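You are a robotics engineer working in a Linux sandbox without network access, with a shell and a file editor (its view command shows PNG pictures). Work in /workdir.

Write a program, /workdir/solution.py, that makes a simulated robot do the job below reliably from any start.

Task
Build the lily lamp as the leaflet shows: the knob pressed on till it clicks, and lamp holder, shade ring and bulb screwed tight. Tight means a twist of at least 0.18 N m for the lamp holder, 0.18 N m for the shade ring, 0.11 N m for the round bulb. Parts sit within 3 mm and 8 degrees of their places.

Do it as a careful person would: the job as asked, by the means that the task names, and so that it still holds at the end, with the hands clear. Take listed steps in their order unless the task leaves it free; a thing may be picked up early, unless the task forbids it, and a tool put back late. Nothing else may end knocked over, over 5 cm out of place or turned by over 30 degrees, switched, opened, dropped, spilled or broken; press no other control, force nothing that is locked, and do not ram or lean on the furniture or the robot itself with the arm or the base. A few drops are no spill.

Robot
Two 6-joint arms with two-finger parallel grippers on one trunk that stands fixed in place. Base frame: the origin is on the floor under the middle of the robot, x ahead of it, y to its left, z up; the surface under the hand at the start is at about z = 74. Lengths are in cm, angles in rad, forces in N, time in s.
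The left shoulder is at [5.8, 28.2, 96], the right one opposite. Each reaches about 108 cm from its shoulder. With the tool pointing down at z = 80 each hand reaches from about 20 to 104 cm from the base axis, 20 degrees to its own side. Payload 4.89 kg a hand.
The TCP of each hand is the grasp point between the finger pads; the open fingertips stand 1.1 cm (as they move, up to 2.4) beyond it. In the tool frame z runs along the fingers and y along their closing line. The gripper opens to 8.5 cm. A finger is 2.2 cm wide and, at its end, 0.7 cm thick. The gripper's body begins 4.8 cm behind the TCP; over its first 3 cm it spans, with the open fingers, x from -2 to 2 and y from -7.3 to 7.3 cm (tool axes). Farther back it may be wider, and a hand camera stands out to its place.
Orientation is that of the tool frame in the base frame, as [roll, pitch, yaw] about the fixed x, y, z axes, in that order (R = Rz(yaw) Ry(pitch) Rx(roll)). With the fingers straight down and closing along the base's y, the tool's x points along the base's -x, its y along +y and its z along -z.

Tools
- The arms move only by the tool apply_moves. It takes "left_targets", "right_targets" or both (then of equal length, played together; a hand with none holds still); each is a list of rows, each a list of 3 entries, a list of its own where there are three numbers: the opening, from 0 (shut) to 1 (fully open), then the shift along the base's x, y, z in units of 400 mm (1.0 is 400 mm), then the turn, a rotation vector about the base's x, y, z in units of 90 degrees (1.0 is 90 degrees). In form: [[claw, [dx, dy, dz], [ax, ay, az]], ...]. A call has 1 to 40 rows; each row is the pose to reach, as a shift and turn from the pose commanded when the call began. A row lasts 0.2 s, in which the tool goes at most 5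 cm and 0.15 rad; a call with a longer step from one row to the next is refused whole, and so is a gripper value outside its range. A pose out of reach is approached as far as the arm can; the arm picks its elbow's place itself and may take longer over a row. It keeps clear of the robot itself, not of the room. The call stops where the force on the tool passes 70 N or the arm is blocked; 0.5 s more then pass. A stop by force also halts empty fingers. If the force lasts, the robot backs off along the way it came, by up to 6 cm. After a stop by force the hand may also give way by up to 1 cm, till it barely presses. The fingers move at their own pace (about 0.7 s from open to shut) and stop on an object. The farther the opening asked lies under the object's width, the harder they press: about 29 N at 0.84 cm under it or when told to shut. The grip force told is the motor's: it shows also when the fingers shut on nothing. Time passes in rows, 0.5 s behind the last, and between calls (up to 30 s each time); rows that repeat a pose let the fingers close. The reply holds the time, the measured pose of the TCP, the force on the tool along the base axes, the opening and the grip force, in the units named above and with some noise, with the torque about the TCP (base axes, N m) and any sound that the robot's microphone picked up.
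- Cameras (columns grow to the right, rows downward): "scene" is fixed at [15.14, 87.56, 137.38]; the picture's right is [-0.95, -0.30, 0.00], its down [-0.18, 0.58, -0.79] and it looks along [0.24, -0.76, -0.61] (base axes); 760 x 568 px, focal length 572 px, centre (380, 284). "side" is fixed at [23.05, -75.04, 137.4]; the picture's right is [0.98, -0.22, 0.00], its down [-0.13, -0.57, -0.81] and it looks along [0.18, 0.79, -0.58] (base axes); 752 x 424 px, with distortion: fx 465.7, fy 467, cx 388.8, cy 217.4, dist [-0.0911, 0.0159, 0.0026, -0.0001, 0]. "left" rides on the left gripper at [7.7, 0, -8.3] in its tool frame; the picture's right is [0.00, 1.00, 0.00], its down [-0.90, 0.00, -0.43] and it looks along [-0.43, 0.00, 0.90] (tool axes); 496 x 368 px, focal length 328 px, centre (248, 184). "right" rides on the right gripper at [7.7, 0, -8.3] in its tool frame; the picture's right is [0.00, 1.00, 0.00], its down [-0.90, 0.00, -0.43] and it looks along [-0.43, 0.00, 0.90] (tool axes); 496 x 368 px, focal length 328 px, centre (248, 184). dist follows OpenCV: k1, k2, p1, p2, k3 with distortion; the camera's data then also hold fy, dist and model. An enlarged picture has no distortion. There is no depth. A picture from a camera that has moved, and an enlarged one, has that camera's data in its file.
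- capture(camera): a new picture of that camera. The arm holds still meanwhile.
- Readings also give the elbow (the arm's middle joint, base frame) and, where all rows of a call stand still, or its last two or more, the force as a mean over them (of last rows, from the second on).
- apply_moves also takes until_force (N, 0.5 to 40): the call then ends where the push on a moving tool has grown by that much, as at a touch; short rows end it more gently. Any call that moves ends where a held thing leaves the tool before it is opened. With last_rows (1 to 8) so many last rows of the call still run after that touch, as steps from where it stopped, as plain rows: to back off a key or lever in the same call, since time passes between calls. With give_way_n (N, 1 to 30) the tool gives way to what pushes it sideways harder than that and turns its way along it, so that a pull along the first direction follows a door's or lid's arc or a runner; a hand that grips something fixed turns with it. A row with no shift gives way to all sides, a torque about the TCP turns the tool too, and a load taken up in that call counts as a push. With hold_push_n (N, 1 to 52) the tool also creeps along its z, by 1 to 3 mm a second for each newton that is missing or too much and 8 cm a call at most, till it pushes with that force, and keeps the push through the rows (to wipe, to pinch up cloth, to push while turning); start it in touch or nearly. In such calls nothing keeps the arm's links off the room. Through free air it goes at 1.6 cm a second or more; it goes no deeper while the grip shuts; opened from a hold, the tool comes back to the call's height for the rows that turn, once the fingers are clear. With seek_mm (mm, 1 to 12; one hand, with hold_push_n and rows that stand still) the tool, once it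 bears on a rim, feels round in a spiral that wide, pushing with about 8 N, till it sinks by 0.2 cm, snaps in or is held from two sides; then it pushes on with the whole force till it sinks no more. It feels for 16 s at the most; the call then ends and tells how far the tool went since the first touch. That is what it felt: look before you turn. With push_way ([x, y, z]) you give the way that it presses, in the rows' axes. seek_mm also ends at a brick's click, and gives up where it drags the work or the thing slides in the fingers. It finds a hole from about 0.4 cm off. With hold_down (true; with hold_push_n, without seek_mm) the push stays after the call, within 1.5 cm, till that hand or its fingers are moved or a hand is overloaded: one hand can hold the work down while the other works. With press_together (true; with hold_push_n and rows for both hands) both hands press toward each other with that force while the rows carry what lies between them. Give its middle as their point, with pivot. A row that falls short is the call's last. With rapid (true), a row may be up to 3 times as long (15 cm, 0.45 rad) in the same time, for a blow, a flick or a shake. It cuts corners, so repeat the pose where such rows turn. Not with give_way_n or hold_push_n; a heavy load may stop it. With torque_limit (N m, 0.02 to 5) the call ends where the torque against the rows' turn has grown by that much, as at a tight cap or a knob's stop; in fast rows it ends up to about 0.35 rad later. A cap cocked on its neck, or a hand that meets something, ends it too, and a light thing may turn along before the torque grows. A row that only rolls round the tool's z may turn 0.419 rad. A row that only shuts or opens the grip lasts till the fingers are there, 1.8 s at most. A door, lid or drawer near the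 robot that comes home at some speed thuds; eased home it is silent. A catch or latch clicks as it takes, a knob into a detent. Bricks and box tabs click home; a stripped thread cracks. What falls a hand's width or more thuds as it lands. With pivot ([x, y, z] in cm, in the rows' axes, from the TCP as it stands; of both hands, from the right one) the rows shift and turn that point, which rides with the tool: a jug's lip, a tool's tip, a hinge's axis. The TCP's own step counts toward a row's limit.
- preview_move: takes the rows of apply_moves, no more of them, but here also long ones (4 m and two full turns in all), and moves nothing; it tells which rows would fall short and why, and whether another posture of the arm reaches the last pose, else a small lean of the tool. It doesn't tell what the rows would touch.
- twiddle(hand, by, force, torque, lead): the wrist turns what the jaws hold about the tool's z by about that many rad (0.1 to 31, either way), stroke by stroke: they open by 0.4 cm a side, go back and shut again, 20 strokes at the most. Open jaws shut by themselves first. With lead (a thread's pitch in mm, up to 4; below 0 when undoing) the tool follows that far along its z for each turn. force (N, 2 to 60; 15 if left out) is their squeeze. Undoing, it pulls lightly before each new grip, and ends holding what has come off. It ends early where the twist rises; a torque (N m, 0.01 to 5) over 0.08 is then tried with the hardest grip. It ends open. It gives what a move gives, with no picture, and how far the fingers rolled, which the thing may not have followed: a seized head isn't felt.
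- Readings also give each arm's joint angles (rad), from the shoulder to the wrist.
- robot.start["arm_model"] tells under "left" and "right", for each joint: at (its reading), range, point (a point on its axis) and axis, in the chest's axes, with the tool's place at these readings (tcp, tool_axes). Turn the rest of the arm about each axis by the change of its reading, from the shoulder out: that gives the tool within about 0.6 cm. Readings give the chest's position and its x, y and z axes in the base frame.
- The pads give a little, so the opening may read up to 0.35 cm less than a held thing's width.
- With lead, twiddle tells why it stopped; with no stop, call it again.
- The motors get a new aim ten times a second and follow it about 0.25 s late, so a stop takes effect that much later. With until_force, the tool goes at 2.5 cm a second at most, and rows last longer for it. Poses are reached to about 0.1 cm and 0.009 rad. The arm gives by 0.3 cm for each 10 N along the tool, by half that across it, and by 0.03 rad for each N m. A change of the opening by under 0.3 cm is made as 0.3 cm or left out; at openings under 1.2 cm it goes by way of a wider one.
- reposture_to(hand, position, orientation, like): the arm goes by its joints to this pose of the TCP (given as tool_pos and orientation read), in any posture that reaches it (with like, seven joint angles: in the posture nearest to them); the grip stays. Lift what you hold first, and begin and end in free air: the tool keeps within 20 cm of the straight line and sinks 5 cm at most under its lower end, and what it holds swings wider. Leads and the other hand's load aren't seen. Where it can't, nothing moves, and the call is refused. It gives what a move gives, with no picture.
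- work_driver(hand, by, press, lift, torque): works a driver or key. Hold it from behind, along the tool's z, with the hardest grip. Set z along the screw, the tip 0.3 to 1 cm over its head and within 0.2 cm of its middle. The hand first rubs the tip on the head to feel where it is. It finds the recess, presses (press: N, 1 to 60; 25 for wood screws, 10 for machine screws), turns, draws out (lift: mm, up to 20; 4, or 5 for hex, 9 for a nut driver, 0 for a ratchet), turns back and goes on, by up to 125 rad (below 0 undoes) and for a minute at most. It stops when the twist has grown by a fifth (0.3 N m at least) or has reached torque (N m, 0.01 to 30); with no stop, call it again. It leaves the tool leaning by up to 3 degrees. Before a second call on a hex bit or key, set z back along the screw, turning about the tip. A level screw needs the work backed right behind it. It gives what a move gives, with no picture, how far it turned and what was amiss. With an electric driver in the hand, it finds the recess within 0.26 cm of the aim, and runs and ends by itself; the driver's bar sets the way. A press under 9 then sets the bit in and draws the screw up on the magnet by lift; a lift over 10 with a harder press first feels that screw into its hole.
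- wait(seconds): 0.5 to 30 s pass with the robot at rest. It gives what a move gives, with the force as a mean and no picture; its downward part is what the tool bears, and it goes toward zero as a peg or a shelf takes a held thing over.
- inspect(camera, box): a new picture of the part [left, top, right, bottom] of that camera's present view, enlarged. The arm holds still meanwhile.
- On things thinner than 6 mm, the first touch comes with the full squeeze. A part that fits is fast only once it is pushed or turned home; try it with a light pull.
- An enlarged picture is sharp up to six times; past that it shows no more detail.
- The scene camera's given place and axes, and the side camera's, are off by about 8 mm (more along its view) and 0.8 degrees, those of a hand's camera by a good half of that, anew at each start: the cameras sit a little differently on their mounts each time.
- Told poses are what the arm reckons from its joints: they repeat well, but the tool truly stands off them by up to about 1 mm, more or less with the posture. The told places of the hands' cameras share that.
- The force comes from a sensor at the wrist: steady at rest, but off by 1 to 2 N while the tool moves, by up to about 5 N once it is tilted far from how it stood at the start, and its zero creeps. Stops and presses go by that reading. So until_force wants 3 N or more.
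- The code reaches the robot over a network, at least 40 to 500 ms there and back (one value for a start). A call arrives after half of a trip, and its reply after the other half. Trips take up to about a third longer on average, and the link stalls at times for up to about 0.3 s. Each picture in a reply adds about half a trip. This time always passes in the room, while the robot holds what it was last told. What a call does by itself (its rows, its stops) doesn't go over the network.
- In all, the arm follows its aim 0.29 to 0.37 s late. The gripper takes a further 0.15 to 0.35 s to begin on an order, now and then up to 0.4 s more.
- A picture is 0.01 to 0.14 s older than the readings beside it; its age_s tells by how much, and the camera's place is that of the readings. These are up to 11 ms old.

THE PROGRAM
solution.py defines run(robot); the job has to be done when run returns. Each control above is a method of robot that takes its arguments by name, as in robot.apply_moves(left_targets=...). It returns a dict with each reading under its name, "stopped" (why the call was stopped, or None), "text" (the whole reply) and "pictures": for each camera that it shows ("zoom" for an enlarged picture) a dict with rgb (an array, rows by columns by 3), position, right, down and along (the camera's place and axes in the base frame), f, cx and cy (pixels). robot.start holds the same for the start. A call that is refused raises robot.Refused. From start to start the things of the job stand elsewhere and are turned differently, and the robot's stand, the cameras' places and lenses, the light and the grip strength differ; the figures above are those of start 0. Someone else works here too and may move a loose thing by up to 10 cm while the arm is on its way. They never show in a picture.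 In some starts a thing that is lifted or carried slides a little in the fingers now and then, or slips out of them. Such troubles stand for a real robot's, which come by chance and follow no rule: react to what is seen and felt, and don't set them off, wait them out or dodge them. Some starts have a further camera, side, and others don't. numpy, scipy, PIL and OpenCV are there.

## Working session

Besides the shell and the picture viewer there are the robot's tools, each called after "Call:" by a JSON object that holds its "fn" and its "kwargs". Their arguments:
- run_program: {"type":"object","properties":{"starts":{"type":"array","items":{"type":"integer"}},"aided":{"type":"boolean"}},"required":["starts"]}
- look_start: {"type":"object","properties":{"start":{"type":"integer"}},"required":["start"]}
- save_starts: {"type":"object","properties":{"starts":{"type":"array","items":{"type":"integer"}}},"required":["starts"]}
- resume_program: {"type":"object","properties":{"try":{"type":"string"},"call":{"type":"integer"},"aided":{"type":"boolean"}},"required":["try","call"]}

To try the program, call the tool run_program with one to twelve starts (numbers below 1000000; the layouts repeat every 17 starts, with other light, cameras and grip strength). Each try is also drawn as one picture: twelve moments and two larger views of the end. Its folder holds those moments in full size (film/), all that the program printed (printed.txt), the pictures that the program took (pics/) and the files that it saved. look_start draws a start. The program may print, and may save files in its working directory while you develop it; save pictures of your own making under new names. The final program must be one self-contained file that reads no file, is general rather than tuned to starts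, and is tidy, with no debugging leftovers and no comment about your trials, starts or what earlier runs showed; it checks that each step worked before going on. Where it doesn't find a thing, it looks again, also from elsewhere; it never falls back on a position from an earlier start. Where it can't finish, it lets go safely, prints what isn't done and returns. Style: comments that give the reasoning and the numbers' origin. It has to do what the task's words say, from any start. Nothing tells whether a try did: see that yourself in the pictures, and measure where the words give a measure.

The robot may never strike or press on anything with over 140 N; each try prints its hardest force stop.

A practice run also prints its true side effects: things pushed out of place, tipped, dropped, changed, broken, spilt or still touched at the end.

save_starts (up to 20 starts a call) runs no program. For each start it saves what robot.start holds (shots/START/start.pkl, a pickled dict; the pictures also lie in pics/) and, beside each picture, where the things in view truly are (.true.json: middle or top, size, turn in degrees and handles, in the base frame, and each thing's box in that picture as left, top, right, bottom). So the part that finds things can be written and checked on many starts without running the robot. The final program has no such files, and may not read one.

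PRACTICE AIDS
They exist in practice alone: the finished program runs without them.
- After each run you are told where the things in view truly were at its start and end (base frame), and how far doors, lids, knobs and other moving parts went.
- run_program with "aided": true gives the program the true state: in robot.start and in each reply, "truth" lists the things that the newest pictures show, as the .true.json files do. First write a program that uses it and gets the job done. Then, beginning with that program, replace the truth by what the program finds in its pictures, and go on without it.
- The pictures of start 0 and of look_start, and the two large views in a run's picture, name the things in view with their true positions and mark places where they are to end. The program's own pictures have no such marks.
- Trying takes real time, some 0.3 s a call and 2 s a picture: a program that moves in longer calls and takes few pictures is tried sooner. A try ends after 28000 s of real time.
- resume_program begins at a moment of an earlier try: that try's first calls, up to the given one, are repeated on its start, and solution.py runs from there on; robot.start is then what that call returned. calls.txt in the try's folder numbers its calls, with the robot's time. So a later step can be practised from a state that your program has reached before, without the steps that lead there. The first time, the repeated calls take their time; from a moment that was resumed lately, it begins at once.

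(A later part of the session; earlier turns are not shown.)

```bash
cd /workdir; ls; wc -l dev/src/*
```

```text
dev
pics
runs
shots
solution.py
start0
v
   97 dev/src/00_head.py
   86 dev/src/10_shapes.py
   94 dev/src/12_parts.py
   39 dev/src/15_hand.py
  183 dev/src/20_arm.py
  210 dev/src/30_edges.py
  245 dev/src/40_find.py
   76 dev/src/45_lamp.py
  217 dev/src/50_plan.py
  293 dev/src/60_bench.py
  391 dev/src/70_build.py
 1931 total
```

```bash
cd /workdir; cat dev/src/00_head.py dev/src/10_shapes.py dev/src/12_parts.py dev/src/15_hand.py
```

```text
"""Builds the lily lamp of the leaflet with two arms and their hand cameras.

Every part has a measured shape model. The hand cameras find the parts by fitting
these models to the edges in their pictures; a planner then picks a hand and a grip
that can both take a part and bring it home without touching anything else. What the
hand holds is measured again before it goes onto the lamp, and each step is checked
by feel and in a picture before the next begins.

Lengths are in cm, angles in rad, forces in N. A pose is a 4 x 4 matrix.
"""
import functools
import itertools

import cv2
import numpy as np
from scipy.spatial import cKDTree
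from scipy.spatial.transform import Rotation

UP = np.array([0.0, 0.0, 1.0])
DEG = np.pi / 180
TURN = 2 * np.pi


class Setback(Exception):
    """A step went wrong in a way that a new look and a new try may mend."""


# --------------------------------------------------------------------------- poses

def rot(vector):
    """Rotation matrix of a rotation vector."""
    return cv2.Rodrigues(np.asarray(vector, float))[0]


def rotvec(matrix):
    return Rotation.from_matrix(matrix[:3, :3]).as_rotvec()


def pose(place=(0, 0, 0), axes=None):
    T = np.eye(4)
    T[:3, 3] = place
    if axes is not None:
        T[:3, :3] = axes
    return T


def shift(x=0.0, y=0.0, z=0.0):
    return pose((x, y, z))


def spin(x=0.0, y=0.0, z=0.0):
    return pose(axes=rot((x, y, z)))


def inverse(T):
    return pose(-T[:3, :3].T @ T[:3, 3], T[:3, :3].T)


def carry(T, points):
    """Points given in the frame T, told in the frame that T itself is given in."""
    return np.asarray(points, float) @ T[:3, :3].T + T[:3, 3]


def norm(v):
    return np.linalg.norm(v, axis=-1)


def unit(v):
    return v / np.maximum(norm(v), 1e-9)[..., None]


def wrap(angle, period=TURN):
    return (angle + period / 2) % period - period / 2


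def between(a, b):
    """The shortest rotation vector that takes direction a to direction b."""
    axis = np.cross(a, b)
    return unit(axis) * np.arctan2(norm(axis), a @ b)


def tilt_of(T):
    return np.arccos(np.clip(T[2, 2], -1, 1))


def yaw_of(T):
    """The turn about the upright that is left when the tilt is taken out."""
    return np.arctan2(T[1, 0] - T[0, 1], T[0, 0] + T[1, 1])


def upright(place, yaw=0.0):
    return pose(place, rot((0, 0, yaw)))


# The tool with its fingers straight down and closing along y; its camera is towards -x.
FINGERS_DOWN = spin(y=np.pi)


# -------------------------------------------------------------------------- shapes

class Shape:
    """A mesh of four-cornered faces, made of grids of points (rows x columns x 3)."""

    def __init__(self, grids):
        points, faces = [], []
        for grid in grids:
            index = sum(map(len, points)) + np.arange(grid.shape[0] * grid.shape[1]).reshape(grid.shape[:2])
            faces.append(np.stack([index[:-1, :-1], index[:-1, 1:], index[1:, 1:], index[1:, :-1]], -1).reshape(-1, 4))
            points.append(grid.reshape(-1, 3))
        self.points, merged = np.unique(np.round(np.vstack(points), 5) + 0.0, axis=0, return_inverse=True)
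        self.faces = merged.ravel()[np.vstack(faces)]
        self.corners = self.points[self.faces]
        self.normals = unit(np.cross(self.corners[:, 2] - self.corners[:, 0], self.corners[:, 3] - self.corners[:, 1]))
        self.triangles = np.vstack([self.corners[:, :3], self.corners[:, [0, 2, 3]]])
        self.middle = (self.points.min(0) + self.points.max(0)) / 2
        self.radius = norm(self.points - self.middle).max()
        sides = {}
        for number, face in enumerate(self.faces):
            for a, b in zip(face, np.roll(face, 1)):
                if a != b:
                    sides.setdefault((min(a, b), max(a, b)), []).append(number)
        self.edges = np.array(list(sides))
        self.beside = np.array([(faces[0], faces[-1]) for faces in sides.values()])
        bend = (self.normals[self.beside[:, 0]] * self.normals[self.beside[:, 1]]).sum(1)
        # Free rims and creases of over 35 degrees show from any side; other edges only as outline.
        self.sharp = (self.beside[:, 0] == self.beside[:, 1]) | (bend < np.cos(35 * DEG))
        self.clouds = {}

    def cloud(self, spacing):
        """Points all over the surface, about so far apart."""
        if spacing not in self.clouds:
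            patches = []
            for a, b, c, d in self.corners:
                u, v = (np.linspace(0, 1, int(length / spacing * 1.4) + 2)
                        for length in (max(norm(b - a), norm(c - d)), max(norm(d - a), norm(c - b))))
                near, far = a + u[:, None] * (b - a), d + u[:, None] * (c - d)
                patches.append((near + v[:, None, None] * (far - near)).reshape(-1, 3))
            points = np.vstack(patches)
            self.clouds[spacing] = points[np.unique(np.round(points / spacing), axis=0, return_index=True)[1]]
        return self.clouds[spacing]

    def lines(self, eye, spacing):
        """Points, with their directions, on the edges that an eye at this place may see."""
        facing = ((self.corners[:, 0] - eye) * self.normals).sum(1) > 0
        edges = self.edges[self.sharp | (facing[self.beside[:, 0]] != facing[self.beside[:, 1]])]
        start, way = self.points[edges[:, 0]], self.points[edges[:, 1]] - self.points[edges[:, 0]]
        ends = np.cumsum(norm(way))
        at = np.arange(spacing / 2, ends[-1], spacing)
        which = np.searchsorted(ends, at)
        share = 1 - (ends[which] - at) / norm(way)[which]
        return start[which] + share[:, None] * way[which], unit(way[which])


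def turned(profile, place=(0, 0, 0), sides=32):
    """The grid of a body of revolution with this profile of (radius, height)."""
    radius, height = np.array(profile, float).T[:, :, None]
    angle = np.linspace(0, TURN, sides + 1)
    return np.stack([radius * np.cos(angle), radius * np.sin(angle), height + 0 * angle], -1) + place


def tube(radius, height, bore, mouth):
    """The grid of a hub or sleeve, whose bore is chamfered out to mouth at both ends."""
    cut = mouth - bore
    return turned([(mouth, 0), (radius, 0), (radius, height), (mouth, height),
                   (bore, height - cut), (bore, cut), (mouth, 0)])


def petals(count, rows):
    """Grids of petals; a row is the distance from the axis, the half width there, and
    the heights of the rim and of the midrib."""
    reach, width, rim, rib = np.array(rows, float).T[:, :, None]
    across = np.linspace(-1, 1, 5)
    grid = np.stack([reach + 0 * across, width * across, rib + (rim - rib) * across ** 2], -1)
    return [carry(spin(z=TURN * i / count), grid) for i in range(count)]


def block(low, high):
    """The grids of a box."""
    (x0, y0, z0), (x1, y1, z1) = low, high
    ring = [(x0, y0), (x1, y0), (x1, y1), (x0, y1), (x0, y0)]
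    return [np.array([[(x, y, z) for x, y in ring] for z in (z0, z1)], float)] + [
        np.array([[(x, y, z) for x in (x0, x1)] for y in (y0, y1)], float) for z in (z0, z1)]


# --------------------------------------------------------------------------- parts

class Kind:
    """What is known of a kind of part. Its frame has the origin in the middle of its
    underside, z along its axis and x along a petal."""

    def __init__(self, name, grids, paints, period=0.0, reversible=False, painted=(0, np.inf),
                 tilts=(0, 18, 36, 144, 162, 180), lying=0):
        self.name, self.shape = name, Shape(grids)
        self.paints, self.painted = paints, painted     # its materials, and between which heights
        self.tilts = np.array(tilts) * DEG              # how it can rest, the usual way first
        self.lying = lying * DEG        # its tilt when it lies on flat ground, if it can
        self.period = period            # the turn after which it looks the same; 0 if it is round
        self.reversible = reversible    # the same either way up
        self.height = grids[0][..., 2].max()            # of its body or hub


class Thing:
    """A part and where it is. A threaded part is on the lamp, but not yet as it should be."""

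    def __init__(self, kind, T, threaded=False):
        self.kind, self.pose, self.threaded = kind, T, threaded

    @property
    def middle(self):
        return carry(self.pose, self.kind.shape.middle)

    @property
    def model(self):
        return self.kind.shape, self.pose

    def cloud(self, spacing=0.3):
        return carry(self.pose, self.kind.shape.cloud(spacing))


# All sizes were fitted to close pictures of the parts, to about 0.2 mm for the round bodies.
FOOT_RADIUS, FOOT_TOP, ROD_RADIUS, ROD_TOP = 6.38, 2.2, 0.485, 14.97
SHAFT, SHAFT_LENGTH = np.array([3.4, -2.6, FOOT_TOP]), 1.0
GLOBE_HEIGHT, GLOBE_RADIUS = 4.61, 2.055
WHORL_HUB = tube(2.05, 1.17, 1.40, 1.50)

FOOT = Kind("lamp foot", [
    turned([(0, 0), (6.28, 0), (FOOT_RADIUS, 0.1)] + [(6.03 + 0.35 * np.cos(a), FOOT_TOP - 0.35 + 0.35 * np.sin(a))
                                               for a in np.linspace(0, np.pi / 2, 5)] + [(0, FOOT_TOP)], sides=64),
    turned([(ROD_RADIUS, FOOT_TOP), (ROD_RADIUS, ROD_TOP - 0.1), (0.41, ROD_TOP), (0, ROD_TOP)], sides=16),
    turned([(0.265, 0), (0.265, SHAFT_LENGTH - 0.04), (0.25, SHAFT_LENGTH), (0, SHAFT_LENGTH)], SHAFT, 16)],
    ["olive"], TURN, painted=(0, FOOT_TOP), tilts=[0])
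KNOB = Kind("knob", [turned([(0, 1), (0.28, 1), (0.28, 0.1), (0.4, 0), (1.0, 0), (1.11, 0.1), (1.11, 1.02),
                             (1.055, 1.04), (1.045, 1.495), (1.005, 1.59), (0, 1.59)])],
            ["brass"], tilts=(0, 18, 36, 90, 162, 180), lying=90)
SLEEVE = Kind("sleeve", [tube(1.09, 2.78, 0.533, 0.634)], ["dark green"], reversible=True, tilts=(0, 25, 65, 90), lying=90)
LEAF = Kind("leaf", [tube(1.185, 1.16, 0.52, 0.633)] + petals(1, [
    (1.08, 0.42, 0.26, 0.54), (1.57, 0.39, 0.47, 0.70), (2.06, 0.57, 0.68, 0.86), (2.71, 1.04, 0.99, 1.06),
    (3.53, 1.61, 1.38, 1.32), (4.51, 2.08, 1.85, 1.62), (5.57, 2.26, 2.26, 1.90), (6.64, 2.06, 2.48, 2.09),
    (7.62, 1.58, 2.50, 2.17), (8.35, 1.03, 2.43, 2.17), (8.92, 0.47, 2.32, 2.15), (9.25, 0.03, 2.23, 2.23)]),
    ["green", "dark green"], TURN)
CALYX = Kind("calyx", [tube(1.29, 1.16, 0.53, 0.635)] + petals(5, [
    (1.19, 0.41, 0.12, 0.32), (1.44, 0.39, 0.15, 0.34), (1.69, 0.48, 0.19, 0.37), (2.03, 0.70, 0.24, 0.39),
    (2.45, 0.96, 0.30, 0.42), (2.95, 1.19, 0.38, 0.45), (3.49, 1.26, 0.44, 0.49), (4.04, 1.15, 0.49, 0.55),
    (4.54, 0.89, 0.52, 0.57), (4.92, 0.59, 0.55, 0.57), (5.21, 0.26, 0.56, 0.57), (5.38, 0.03, 0.57, 0.57)]),
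    ["green", "dark green"], TURN / 5)
HOLDER = Kind("lamp holder", [turned([(0, 1), (0.45, 1), (0.45, 0.12), (0.57, 0), (2.09, 0), (2.09, 0.58),
                                      (1.36, 0.58), (1.36, 4.84), (1.30, 4.92), (0.82, 4.92), (0.72, 4.8),
                                      (0.72, 3.5), (0, 3.5)])], ["black"], tilts=(0, 18, 80, 100, 180), lying=100)
LARGE = Kind("large whorl", [WHORL_HUB] + petals(6, [
    (1.95, 0.56, 0.21, 0.31), (2.44, 0.52, 0.26, 0.31), (2.94, 0.73, 0.34, 0.34), (3.60, 1.35, 0.52, 0.39),
    (4.43, 2.21, 0.84, 0.52), (5.42, 2.93, 1.32, 0.76), (6.49, 3.20, 1.85, 1.16), (7.56, 2.99, 2.33, 1.70),
    (8.55, 2.40, 2.77, 2.25), (9.30, 1.65, 3.11, 2.75), (9.88, 0.78, 3.40, 3.25), (10.21, 0.03, 3.60, 3.60)]),
    ["deep pink"], TURN / 6)
MEDIUM = Kind("medium whorl", [WHORL_HUB] + petals(6, [
    (1.95, 0.59, 0.25, 0.24), (2.35, 0.54, 0.25, 0.25), (2.75, 0.65, 0.29, 0.26), (3.29, 1.08, 0.41, 0.31),
    (3.96, 1.74, 0.68, 0.41), (4.76, 2.39, 1.14, 0.63), (5.63, 2.78, 1.75, 1.02), (6.50, 2.75, 2.39, 1.60),
    (7.30, 2.30, 3.01, 2.36), (7.90, 1.65, 3.53, 3.11), (8.37, 0.83, 3.96, 3.80), (8.64, 0.03, 4.25, 4.25)]),
    ["pale pink"], TURN / 6)
SMALL = Kind("small whorl", [WHORL_HUB] + petals(6, [
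    (1.95, 0.59, 0.30, 0.23), (2.26, 0.54, 0.28, 0.24), (2.57, 0.59, 0.29, 0.25), (2.98, 0.79, 0.35, 0.28),
    (3.49, 1.24, 0.49, 0.33), (4.11, 1.77, 0.79, 0.45), (4.78, 2.20, 1.33, 0.70), (5.45, 2.43, 2.08, 1.20),
    (6.06, 2.23, 2.89, 1.99), (6.52, 1.70, 3.58, 2.87), (6.88, 0.94, 4.17, 3.72), (7.09, 0.03, 4.55, 4.55)]),
    ["white"], TURN / 6)
RING = Kind("shade ring", [tube(2.08, 1.185, 1.417, 1.52)], ["black"], reversible=True, tilts=(0, 18, 36, 90))
BULB = Kind("bulb", [turned([(0, 0), (0.39, 0), (0.67, 0.32), (0.67, 1.59), (0.91, 1.6), (0.965, 2.39), (1.353, 2.96)]
                            + [(GLOBE_RADIUS * np.cos(a), GLOBE_HEIGHT + GLOBE_RADIUS * np.sin(a))
                               for a in np.linspace(-0.5, np.pi / 2, 10)])],
            ["cream"], painted=(1.6, np.inf), tilts=(71, 0, 57, 85), lying=71)

# The wooden board under the parts, with two pegs and a stand for the bulb. Its frame has
# the origin in the middle of its top. The heights were found by touch.
TABLE_LEVEL, BOARD_LEVEL = 74.0, 74.9
BOARD_HALF = np.array([17.5, 43.0])
BOARD = Shape(block((*-BOARD_HALF, TABLE_LEVEL - BOARD_LEVEL), (*BOARD_HALF, 0)))
STAND = Kind("bulb stand", [tube(1.6, 1.5, 0.75, 0.76)], ["wood"])
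PEG = Kind("peg", [turned([(0.45, 0), (0.45, 1.5), (0, 1.5)], sides=12)], ["wood"])
FIXTURES = [(STAND, shift(-12.5, -25)), (PEG, shift(-13.5, 28.5)), (PEG, shift(-13.5, 40.5))]

# --------------------------------------------------------------------- the gripper

def tip_reach(gap):
    """How far the fingertips stand beyond the TCP; found by touching the board at these gaps."""
    return float(np.interp(gap, [0, 2.2, 3.2, 4.2, 5.5, 8.5], [2.40, 2.42, 2.33, 2.21, 2.0, 1.1]))


def finger_boxes(gap):
    """Boxes (low corner, high corner) round the fingers in the tool's frame, measured in
    pictures of one hand taken by the other: pad, its backing, the joint and the links."""
    y, tip = gap / 2, tip_reach(gap)
    one = [((-1.1, y, tip - 3.75), (1.1, y + 0.66, tip)),
           ((-0.75, y + 0.6, tip - 3.8), (0.75, y + 1.32, tip - 0.65)),
           ((-1.4, y, tip - 5.5), (1.4, y + 2.9, tip - 3.75)),
           ((-1.9, 0.4 * y + 0.6, -5.5), (1.9, 0.7 * y + 4.2, tip - 5.4))]
    return one + [((x0, -y1, z0), (x1, -y0, z1)) for (x0, y0, z0), (x1, y1, z1) in one]


@functools.lru_cache(maxsize=64)
def finger_shape(gap):
    """The fingers as a screen for the camera, a millimetre too large so that their own
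    edges aren't taken for those of a part."""
    return Shape([grid for low, high in finger_boxes(gap)
                  for grid in block(np.subtract(low, 0.1), np.add(high, 0.1))])


@functools.lru_cache(maxsize=64)
def hand_boxes(gap):
    """The middles and half sizes of boxes round the whole hand; the first four are the fingertips."""
    fingers, wide = finger_boxes(gap), 5.9 + 0.165 * gap
    boxes = np.array(fingers[:2] + fingers[4:6] + fingers[2:4] + fingers[6:] + [
        ((-2, -wide, -10.1), (2, wide, -4.8)),          # body
        ((-3.75, -3.75, -17), (3.75, 3.75, -10.1)),     # its round end
        ((-4.5, -4.5, -29), (4.5, 4.5, -17)),           # wrist
        ((-5.7, -1.5, -12), (-3.5, 1.5, -8.3)),         # connector
        ((3.5, -1.3, -12.5), (7, 1.3, -9)),             # camera's stalk
        ((6.6, -1.3, -11.3), (10, 1.3, -7.9))], np.float32)     # camera
    return boxes.mean(1), (boxes[:, 1] - boxes[:, 0]) / 2
```

```bash
cd /workdir; cat dev/src/20_arm.py
```

```text
# ---------------------------------------------------------------------------- arms

# Link lengths and joint ranges, as robot.start["arm_model"] gives them for the right arm;
# the left arm is its mirror image. The ranges are cut short by a margin; the elbow's also
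# by what keeps the forearm off the upper arm.
ARM_BASE = np.array([6.0, -42.0, 96.0])
UPPER_ARM, FOREARM, SIDE_STEP, WRIST_STEP, HAND_LENGTH = 42.5, 39.2, 13.4, 10.0, 24.2
JOINT_LOW = np.array([-2.8, -1.55, 0.3, -1.05, 0.3, -2.97])
JOINT_HIGH = np.array([2.8, 1.85, 2.70, 4.65, 2.8, 2.97])
ROLL_LIMIT = JOINT_HIGH[5]

FULL_GAP = 8.5
ROW_STEP, ROW_TURN, ROW_ROLL = 4.5, 0.14, 0.40   # a tenth under what a row may do
MAX_ROWS = 40


class Arm:
    """One arm: its readings, its inverse kinematics and its moves."""

    def __init__(self, link, side):
        self.link, self.side = link, side
        self.sign = 1.0 if side == "right" else -1.0
        self.mirror = np.array([1.0, self.sign, 1.0])
        self.base = ARM_BASE * self.mirror
        self.opening = 0.0 if self.read("grasp_force") > 5 else min(self.gap, FULL_GAP)

    def read(self, name):
        return np.array(self.link.readings[f"{self.side}_{name}"])

    @property
    def pose(self):
        return pose(self.read("tool_pos"), Rotation.from_euler("xyz", self.read("orientation")).as_matrix())

    @property
    def gap(self):
        return float(self.read("finger_gap"))

    @property
    def roll(self):
        """The last joint, counted positive about the tool's z."""
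        return self.sign * self.read("joint angles")[6]

    def solve(self, T):
        """Joint angles (elbow up) for a tool pose, and the places of the wrist's middle,
        of the joint before it and of the forearm's end; None where the arm is too short."""
        x, y, z = T[:3, :3].T * self.mirror
        wrist = T[:3, 3] * self.mirror - HAND_LENGTH * z - ARM_BASE
        radius = np.hypot(wrist[0], wrist[1])
        if radius <= SIDE_STEP:
            return None
        q1 = np.arctan2(wrist[1], wrist[0]) - np.arcsin(SIDE_STEP / radius)
        out, across = np.array([np.cos(q1), np.sin(q1), 0]), np.array([-np.sin(q1), np.cos(q1), 0])
        q5 = np.arccos(np.clip(z @ across, -1, 1))
        step = unit((z @ out) * UP - z[2] * out)
        knuckle = wrist - WRIST_STEP * step
        a, b = knuckle @ out, knuckle[2]
        bend = (a * a + b * b - UPPER_ARM ** 2 - FOREARM ** 2) / (2 * UPPER_ARM * FOREARM)
        if abs(bend) >= 1:
            return None
        q3 = np.arccos(bend)
        q2 = np.arctan2(a, b) - np.arctan2(FOREARM * np.sin(q3), UPPER_ARM + FOREARM * bend)
        q4 = (q2 + q3 + np.pi / 2 - np.arctan2(step @ out, step[2]) + 1.3) % TURN - 1.3
        q6 = np.arctan2(step @ y, -step @ x)
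        places = (np.array([wrist, knuckle, knuckle - SIDE_STEP * across]) + ARM_BASE) * self.mirror
        return np.array([q1, q2, q3, q4, q5, q6]), places

    def reaches(self, T):
        found = self.solve(T)
        return found is not None and bool(np.all((found[0] > JOINT_LOW) & (found[0] < JOINT_HIGH)))

    def roll_at(self, T):
        return self.solve(T)[0][5]

    def rolled(self, T, roll):
        """The pose T, turned about the tool's z till the last joint stands at roll."""
        return T @ spin(z=roll - self.roll_at(T))

    # ---- paths: lists of poses, a row apart

    @staticmethod
    def eased(rows):
        """Shares of a way that takes so many rows at full pace; half pace at its ends
        keeps the arm from overshooting."""
        pace = np.ones(int(np.ceil(rows + 1 + 1e-6)))
        pace[[0, -1]] = 0.5
        return np.cumsum(pace) / pace.sum()

    def line(self, A, B, step=ROW_STEP, turn=ROW_TURN):
        way, twist = B[:3, 3] - A[:3, 3], rotvec(B @ inverse(A))
        return [pose(A[:3, 3] + u * way, rot(u * twist) @ A[:3, :3])
                for u in self.eased(max(norm(way) / step, norm(twist) / turn))]

    def arc(self, A, B):
        """A way from A to B that bends round the arm's base, near which the tool can't go,
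        and on which the last joint runs evenly, so never into its stop. None if out of reach."""
        ends = [T[:3, 3] - self.base for T in (A, B)]
        a, b = (np.array([np.hypot(p[0], p[1]), np.arctan2(p[1], p[0]), p[2]]) for p in ends)
        lean = between(A[:3, 2], B[:3, 2])
        if self.solve(A) is None or self.solve(B) is None:
            return None
        first, last = self.roll_at(A), self.roll_at(B)

        def at(u):
            radius, bearing, height = a + u * (b - a)
            T = pose(self.base + [radius * np.cos(bearing), radius * np.sin(bearing), height],
                     rot(u * lean) @ A[:3, :3])
            return self.rolled(T, first + u * (last - first)) if self.solve(T) else None

        coarse = [at(u) for u in np.linspace(0, 1, 9)]
        if any(T is None for T in coarse):
            return None
        rows = 8.4 * max(max(norm(Q[:3, 3] - P[:3, 3]) / ROW_STEP, norm(rotvec(Q @ inverse(P))) / ROW_TURN)
                         for P, Q in zip(coarse, coarse[1:]))
        path = [at(u) for u in self.eased(rows)]
        return None if any(T is None for T in path) else path

    # ---- moves

    def play(self, path, **options):
        """Runs a path with the present opening. Tells why it stopped early, or None."""
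        claw = float(np.clip(self.opening / FULL_GAP, 0, 1))
        for first in range(0, len(path), MAX_ROWS):
            here = self.pose
            rows = [[claw, ((T[:3, 3] - here[:3, 3]) / 40).tolist(),
                     (rotvec(T @ inverse(here)) / (np.pi / 2)).tolist()] for T in path[first:first + MAX_ROWS]]
            reply = self.link.call("apply_moves", **{f"{self.side}_targets": rows}, **options)
            if reply["stopped"]:
                return reply["stopped"]
        return None

    def follow(self, path):
        """A move through free air, which has to arrive. Rows count from the commanded pose,
        which a push may have left a centimetre or two off the measured one; a second move mends that."""
        stopped = self.play(path)
        if not stopped and 0.25 < norm(self.pose[:3, 3] - path[-1][:3, 3]) < 2.5:
            stopped = self.play(self.line(self.pose, path[-1]))
        if stopped or norm(self.pose[:3, 3] - path[-1][:3, 3]) > 0.5:
            raise Setback(f"the {self.side} arm didn't get through: {stopped or 'out of reach'}")

    def go(self, T, step=ROW_STEP):
        self.follow(self.line(self.pose, T, step))

    def feel(self, rise, force, step):
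        """Moves straight up or down till the push has grown by force; tells whether it has."""
        return self.play(self.line(self.pose, shift(z=rise) @ self.pose, step), until_force=force) is not None

    def seek(self, force):
        """Feels round on a rim till the held part sinks, then pushes it down with force."""
        self.play([self.pose] * 3, hold_push_n=force, seek_mm=4, push_way=[0, 0, -1])

    def set_fingers(self, opening):
        """A row that only works the grip lasts till the fingers are there."""
        self.opening = opening
        claw = float(np.clip(opening / FULL_GAP, 0, 1))
        self.link.call("apply_moves", **{f"{self.side}_targets": [[claw, [0, 0, 0], [0, 0, 0]]] * 2})

    def twist(self, angle, pace=ROW_ROLL, **options):
        """Rolls the tool about its own z."""
        count = int(np.ceil(abs(angle) / pace))
        axis, claw = self.pose[:3, 2], float(np.clip(self.opening / FULL_GAP, 0, 1))
        rows = [[claw, [0, 0, 0], (axis * angle * (i + 1) / count / (np.pi / 2)).tolist()] for i in range(count)]
        return self.link.call("apply_moves", **{f"{self.side}_targets": rows}, **options)["stopped"]


class Link:
    """The line to the robot; it keeps the newest readings, which picture replies lack."""

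    def __init__(self, robot):
        self.robot = robot
        self.readings = robot.start if "left_tool_pos" in robot.start else robot.wait(seconds=0.5)
        self.clicked = False    # whether a snap has been heard since this was last reset

    def call(self, name, **arguments):
        try:
            reply = getattr(self.robot, name)(**arguments)
        except self.robot.Refused as refusal:
            raise Setback(f"{name} was refused: {refusal}") from refusal
        if "left_tool_pos" in reply:
            self.readings = reply
        self.clicked |= "snap" in str(reply.get("heard"))
        return reply
```

```bash
cd /workdir; cat dev/src/30_edges.py dev/src/45_lamp.py
```

```text
# ------------------------------------------------------------------------ pictures

# The hand camera's place and axes (right, down, along) in the tool's frame, as the task gives them.
NOMINAL_MOUNT = pose((7.69, 0, -8.3), rot((0, -np.arcsin(0.43), 0)) @ rot((0, 0, np.pi / 2)))
PICTURE_SIZE, PICTURE_FOCAL = np.array([496, 368]), 328.0

# Mean and spread of each material's tones less the board's, from pictures under many lights.
BOARD_RGB = np.array([170.0, 137.0, 96.0])
PAINTS = {"wood": ((-0.03, 0.00, 0.00), (0.20, 0.035, 0.03)),
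          "table": ((0.05, -0.245, -0.35), (0.25, 0.03, 0.025)),
          "white": ((0.15, -0.195, -0.325), (0.25, 0.03, 0.025)),
          "cream": ((0.12, -0.14, -0.08), (0.25, 0.04, 0.045)),
          "black": ((-1.20, -0.20, -0.30), (0.33, 0.09, 0.11)),
          "olive": ((-0.55, -0.38, 0.06), (0.30, 0.07, 0.12)),
          "dark green": ((-1.25, -0.88, 0.19), (0.40, 0.20, 0.12)),
          "green": ((-0.67, -2.30, 0.46), (0.25, 0.60, 0.12)),
          "deep pink": ((-0.12, 0.84, -0.72), (0.25, 0.14, 0.09)),
          "pale pink": ((0.15, 0.17, -0.47), (0.25, 0.09, 0.05)),
          "brass": ((-0.35, 0.14, 0.72), (0.45, 0.16, 0.20))}
UNSEEN = 0.3    # the likeness given to what a picture can't show: a little less than even


def tones_of(rgb):
    """Brightness and two hues in logarithms, where a colour cast is a mere offset; the 16 keeps
    the grain of dark places down. Shadows change only the brightness, so that counts less."""
    r, g, b = np.moveaxis(np.log(rgb + 16), -1, 0)
    return np.stack([0.25 * (r + 2 * g + b), 1.5 * (r - g), 1.2 * (g - b)], -1).astype(np.float32)


class Camera:
    """How a hand camera sits on its tool, and how it renders colours."""

    def __init__(self):
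        self.mount, self.gains, self.paints = NOMINAL_MOUNT, np.ones(3), dict(PAINTS)


class View:
    """A picture of a hand camera, with the tool's pose and the fingers' gap as it was taken."""

    def __init__(self, camera, picture, tool, gap):
        self.camera, self.tool, self.gap = camera, tool, round(gap, 1)
        self.rgb = cv2.GaussianBlur(np.asarray(picture["rgb"], np.float32), (0, 0), 0.7)
        self.tones = tones_of(self.rgb)
        self.focal, self.centre = picture["f"], np.array([picture["cx"], picture["cy"]]) - 0.5
        self.size = np.array(self.rgb.shape[1::-1])

    @property
    def eye(self):
        return self.tool @ self.camera.mount

    def pixels(self, seen):
        """Picture places of points in the camera's frame."""
        return self.centre + self.focal * seen[..., :2] / np.maximum(seen[..., 2:], 0.1)

    def project(self, points):
        return self.pixels(carry(inverse(self.eye), points))

    def rays(self, pixels):
        flat = (np.asarray(pixels, float) - self.centre) / self.focal
        return unit(np.concatenate([flat, np.ones_like(flat[..., :1])], -1)) @ self.eye[:3, :3].T

    def on_level(self, pixels, height):
        rays, eye = self.rays(pixels), self.eye[:3, 3]
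        return eye + rays * (height - eye[2]) / np.minimum(rays[..., 2:], -0.05)

    def inside(self, pixels, border=3):
        return np.all((pixels > border) & (pixels < self.size - 1 - border), axis=-1)

    def shows(self, points, models):
        """Which points are in the picture, and behind neither the fingers nor these (shape, pose) pairs."""
        to_camera = inverse(self.eye)
        seen = carry(to_camera, points)
        shown = self.inside(self.pixels(seen))
        if shown.any():
            screens = [(finger_shape(self.gap), self.tool), *models]
            shown[shown] = ~hidden(seen[shown], np.vstack([carry(to_camera @ T, shape.triangles) for shape, T in screens]))
        return shown

    @property
    def grid(self):
        return np.dstack(np.meshgrid(np.arange(self.size[0]), np.arange(self.size[1])))

    def covered(self, models):
        """A mask of the pixels that these (shape, pose) pairs fill."""
        mask = np.zeros(self.size[::-1], np.uint8)
        for shape, T in models:
            corners = carry(inverse(self.eye) @ T, shape.corners)
            for face in self.pixels(corners[corners[..., 2].min(1) > 1]):
                cv2.fillConvexPoly(mask, np.round(face * 4).astype(np.int32), 1, shift=2)
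        return cv2.dilate(mask, np.ones((3, 3))) > 0

    def fingers(self):
        return self.covered([(finger_shape(self.gap), self.tool)])

    def over(self, board, level):
        """For each pixel, the place on a level that it looks at, in the board's frame."""
        return carry(inverse(board), self.on_level(self.grid, level))[..., :2]

    def colours(self):
        return tones_of(self.rgb * self.camera.gains) - tones_of(BOARD_RGB)

    def paint_distances(self):
        """How many spreads each pixel lies from each material. Where red or blue is at the
        sensor's limit, the true colour may have any more of it."""
        colours, full, distances = self.colours(), self.rgb > 240, {}
        for name, (mean, spread) in self.camera.paints.items():
            off = (colours - np.float32(mean)) / np.float32(spread)
            off[full[..., 0] & (off[..., 1] < 0), 1] = 0
            off[full[..., 2] & (off[..., 2] > 0), 2] = 0
            distances[name] = norm(off)
        return distances

    def likeness(self, kind, board):
        """For each pixel, from 0 to 1, how much more it is like this kind of part than like any other
        material. A colour over 4.5 spreads from all is none of them; glare has lost its colour."""
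        distances = dict(self.paint_distances)
        on_board = np.all(np.abs(self.over(board, BOARD_LEVEL)) < BOARD_HALF - 0.3, axis=-1)
        distances["table"] = np.where(on_board, np.inf, distances["table"])
        own = np.min([distances.pop(name) for name in kind.paints], axis=0)
        likeness = np.clip(0.5 + 0.4 * (np.min(list(distances.values()), axis=0).clip(max=4.5) - own), 0, 1)
        likeness[self.rgb[..., 1] > 245] = 0.7
        likeness[self.fingers] = UNSEEN
        return likeness.astype(np.float32)


# ------------------------------------------------------------------- fitting edges

def hidden(seen, triangles):
    """Which points lie behind one of the triangles; all in a camera's frame."""
    triangles = triangles[triangles[:, :, 2].min(1) > 0.5]
    rays, flat = seen / seen[:, 2:], triangles[..., :2] / triangles[..., 2:]
    near = np.all((flat.max(1) > rays[:, :2].min(0)) & (flat.min(1) < rays[:, :2].max(0)), axis=1)
    a, b, c = np.moveaxis(triangles[near], 1, 0)
    volume = (a * np.cross(b, c)).sum(1)
    solid = np.abs(volume) > 1e-7
    # A ray is a mix of a triangle's corners; it hits where all three shares are positive.
    shares = [rays.astype(np.float32) @ (np.cross(p, q)[solid] / volume[solid, None]).T.astype(np.float32)
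              for p, q in ((b, c), (c, a), (a, b))]
    hit = np.minimum(np.minimum(shares[0], shares[1]), shares[2]) > 0
    return np.any(hit & ((shares[0] + shares[1] + shares[2]) * (seen[:, 2:] - 0.12) > 1), axis=1)


def visible_lines(view, shape, T, others=()):
    """The edge points of a shape at T that the view shows, past itself, the fingers
    and the other (shape, pose) pairs."""
    points, ways = shape.lines(carry(inverse(T), view.eye[:3, 3]), 0.1 + 0.025 * shape.radius)
    shown = view.shows(carry(T, points), [(shape, T), *others])
    return points[shown], ways[shown]


def seek_edges(view, pixels, normals, reach):
    """Looks across each expected edge, about reach pixels far. Gives the offset of the
    likeliest edge, and its worth from 0 to 1, which sinks with weakness and distance."""
    step = max(0.7, reach / 6)
    offsets = step * np.arange(-int(2.5 * reach / step) - 3, int(2.5 * reach / step) + 4)
    along = normals[:, ::-1] * [1, -1]
    profile = 0
    for aside in (-1.5, 0, 1.5):
        places = ((pixels + aside * along)[:, None] + offsets[:, None] * normals[:, None]).astype(np.float32)
        profile = profile + cv2.remap(view.tones, places, None, cv2.INTER_LINEAR, borderMode=cv2.BORDER_REPLICATE) / 3
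    slope = norm(profile[:, 2:] - profile[:, :-2])
    before, here, after = slope[:, :-2], slope[:, 1:-1], slope[:, 2:]
    peak = offsets[2:-2] + step * np.clip(0.5 * (after - before) / np.maximum(2 * here - before - after, 1e-6), -0.5, 0.5)
    # Grain alone makes slopes up to about 0.025; 0.1 more is a plain edge.
    strength = np.maximum(here - 0.025, 0) * ((here >= before) & (here >= after))
    nearness = np.exp(-0.5 * (peak / reach) ** 2)
    best = (np.arange(len(pixels)), (strength / (strength + 0.2) * nearness).argmax(1))
    return peak[best], (strength / (strength + 0.05) * nearness)[best]


def fit_edges(scene, doubt, reaches):
    """Finds the parameters for which the shapes' edges lie on those in the pictures.

    scene(parameters) lists (view, shape, pose, other things in the way); doubt is how far
    each parameter may be expected to lie from zero. The search narrows through reaches (cm).
    Gives the parameters and the worth of every edge point in the last round."""
    doubt = np.asarray(doubt, float)
    x, worth = np.zeros(len(doubt)), np.zeros(0)

    def frames(parameters):
        return [inverse(view.eye) @ T for view, _, T, _ in scene(parameters)]

    for reach in reaches:
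        sights = [(view, *visible_lines(view, shape, T, others)) for view, shape, T, others in scene(x)]
        for _ in range(3):
            nudged = [frames(x + 1e-4 * direction) for direction in np.eye(len(x))]
            slopes, misses, weights, worths = [], [], [], []
            for i, ((view, points, ways), M) in enumerate(zip(sights, frames(x))):
                if len(points) == 0:
                    continue
                seen = carry(M, points)
                pixels = view.pixels(seen)
                normals = unit(view.pixels(carry(M, points + 0.01 * ways)) - pixels)[:, ::-1] * [1, -1]
                wide = max(1.0, reach * view.focal / max(seen[:, 2].mean(), 1))
                miss, good = seek_edges(view, pixels, normals, wide)
                slopes.append(np.stack([((view.pixels(carry(N[i], points)) - pixels) * normals).sum(1) / 1e-4
                                        for N in nudged], 1))
                misses.append(miss)
                weights.append(good / wide ** 2)
                worths.append(good)
            if not slopes:
                return x, np.zeros(0)
            J, miss, weight, worth = np.vstack(slopes), *map(np.concatenate, (misses, weights, worths))
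            x = x + np.linalg.solve(J.T @ (J * weight[:, None]) + np.diag(doubt ** -2),
                                    J.T @ (weight * miss) - x / doubt ** 2)
    return x, worth



# ---------------------------------------------------------------- finding the lamp

def assembled(foot, mounted):
    """The lamp's things in the base frame, from the foot's pose and the parts in its frame."""
    return [Thing(FOOT, foot)] + [Thing(part.kind, foot @ part.pose) for part in mounted]


def mean_over(views, maps, points, poses):
    """For each pose, the mean of the views' maps over the points that ride on it."""
    places = points @ poses[:, :3, :3].transpose(0, 2, 1) + poses[:, None, :3, 3]
    samples = np.array([cv2.remap(values, view.project(places).astype(np.float32), None, cv2.INTER_LINEAR,
                                  borderValue=np.nan) for view, values in zip(views, maps)])
    seen = np.isfinite(samples).sum((0, 2))
    return np.nansum(samples, (0, 2)) / np.maximum(seen, len(points))


def lamp_likeness(views, board, things, poses):
    """How well each pose of the lamp puts these things of it onto their own colours."""
    scores = []
    for thing in things:
        cloud = thing.kind.shape.cloud(0.5)
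        cloud = cloud[cloud[:, 2] <= thing.kind.painted[1]]
        scores.append(mean_over(views, [view.likeness(thing.kind, board) for view in views],
                                carry(thing.pose, cloud[::len(cloud) // 80 + 1]), poses))
    return np.mean(scores, axis=0)


def find_lamp(views, board, mounted, yaw):
    """The foot's pose to a centimetre, from overviews of the board; None if they don't show it."""
    poses = np.array([upright(carry(board, (x, y, 0)), yaw)
                      for x in np.arange(-BOARD_HALF[0], BOARD_HALF[0]) for y in np.arange(-BOARD_HALF[1], BOARD_HALF[1])])
    scores = lamp_likeness(views, board, [thing for thing in assembled(np.eye(4), mounted)
                                          if thing.kind.shape.radius > 6 and thing.kind is not LEAF], poses)
    return poses[scores.argmax()] if scores.max() > 0.45 else None


def find_lamp_yaw(views, board, foot, mounted):
    """The foot's pose with its turn. On the bare foot only the knob's shaft tells that: a small
    spot that is less olive than what is round it, and unlike glare is so from every side."""
    poses = np.array([foot @ spin(z=turn) for turn in np.arange(0, 360, 2) * DEG])
    if mounted:
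        return poses[lamp_likeness(views, board, [part for part in mounted if part.kind in (KNOB, LEAF)], poses).argmax()]
    maps = []
    for view in views:
        olive, scale = view.likeness(FOOT, board), view.focal / norm(view.eye[:3, 3] - foot[:3, 3])
        maps.append(cv2.GaussianBlur(olive, (0, 0), 0.7 * scale) - cv2.GaussianBlur(olive, (0, 0), 0.15 * scale))
    return poses[mean_over(views, maps, SHAFT + np.outer((0.4, 0.7, 1.0), UP) * SHAFT_LENGTH, poses).argmax()]


def fit_lamp(views, foot, mounted, screens, doubt, reaches):
    """Shifts and turns the lamp till the edges of its fast parts fit; tells how well they do."""
    def placed(x):
        return shift(*x[:3]) @ foot @ spin(z=x[3])

    def scene(x):
        things = assembled(placed(x), mounted)
        return [(view, *thing.model, [other.model for other in things if other is not thing] + screens)
                for view in views for thing in things if thing.kind in (FOOT, KNOB, HOLDER)]

    x, worth = fit_edges(scene, doubt, reaches)
    return placed(x), worth


def calibrate(views, foot, reaches):
    """Sets a camera's mount from its pictures of the bare foot, and gives the foot's pose. The
    mount is told to be off by some 5 mm and 0.5 degrees; rolling the hand tells that from the foot's place."""
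    camera, start = views[0].camera, views[0].camera.mount

    def scene(x):
        camera.mount = start @ pose(x[:3], rot(x[3:6]))
        return [(view, FOOT.shape, shift(x[6], x[7]) @ foot @ spin(z=x[8]), ()) for view in views]

    x, worth = fit_edges(scene, [0.5] * 3 + [0.01] * 3 + [1, 1, 0.05], reaches)
    return scene(x)[0][2], (worth.mean() if len(worth) else 0.0)
```

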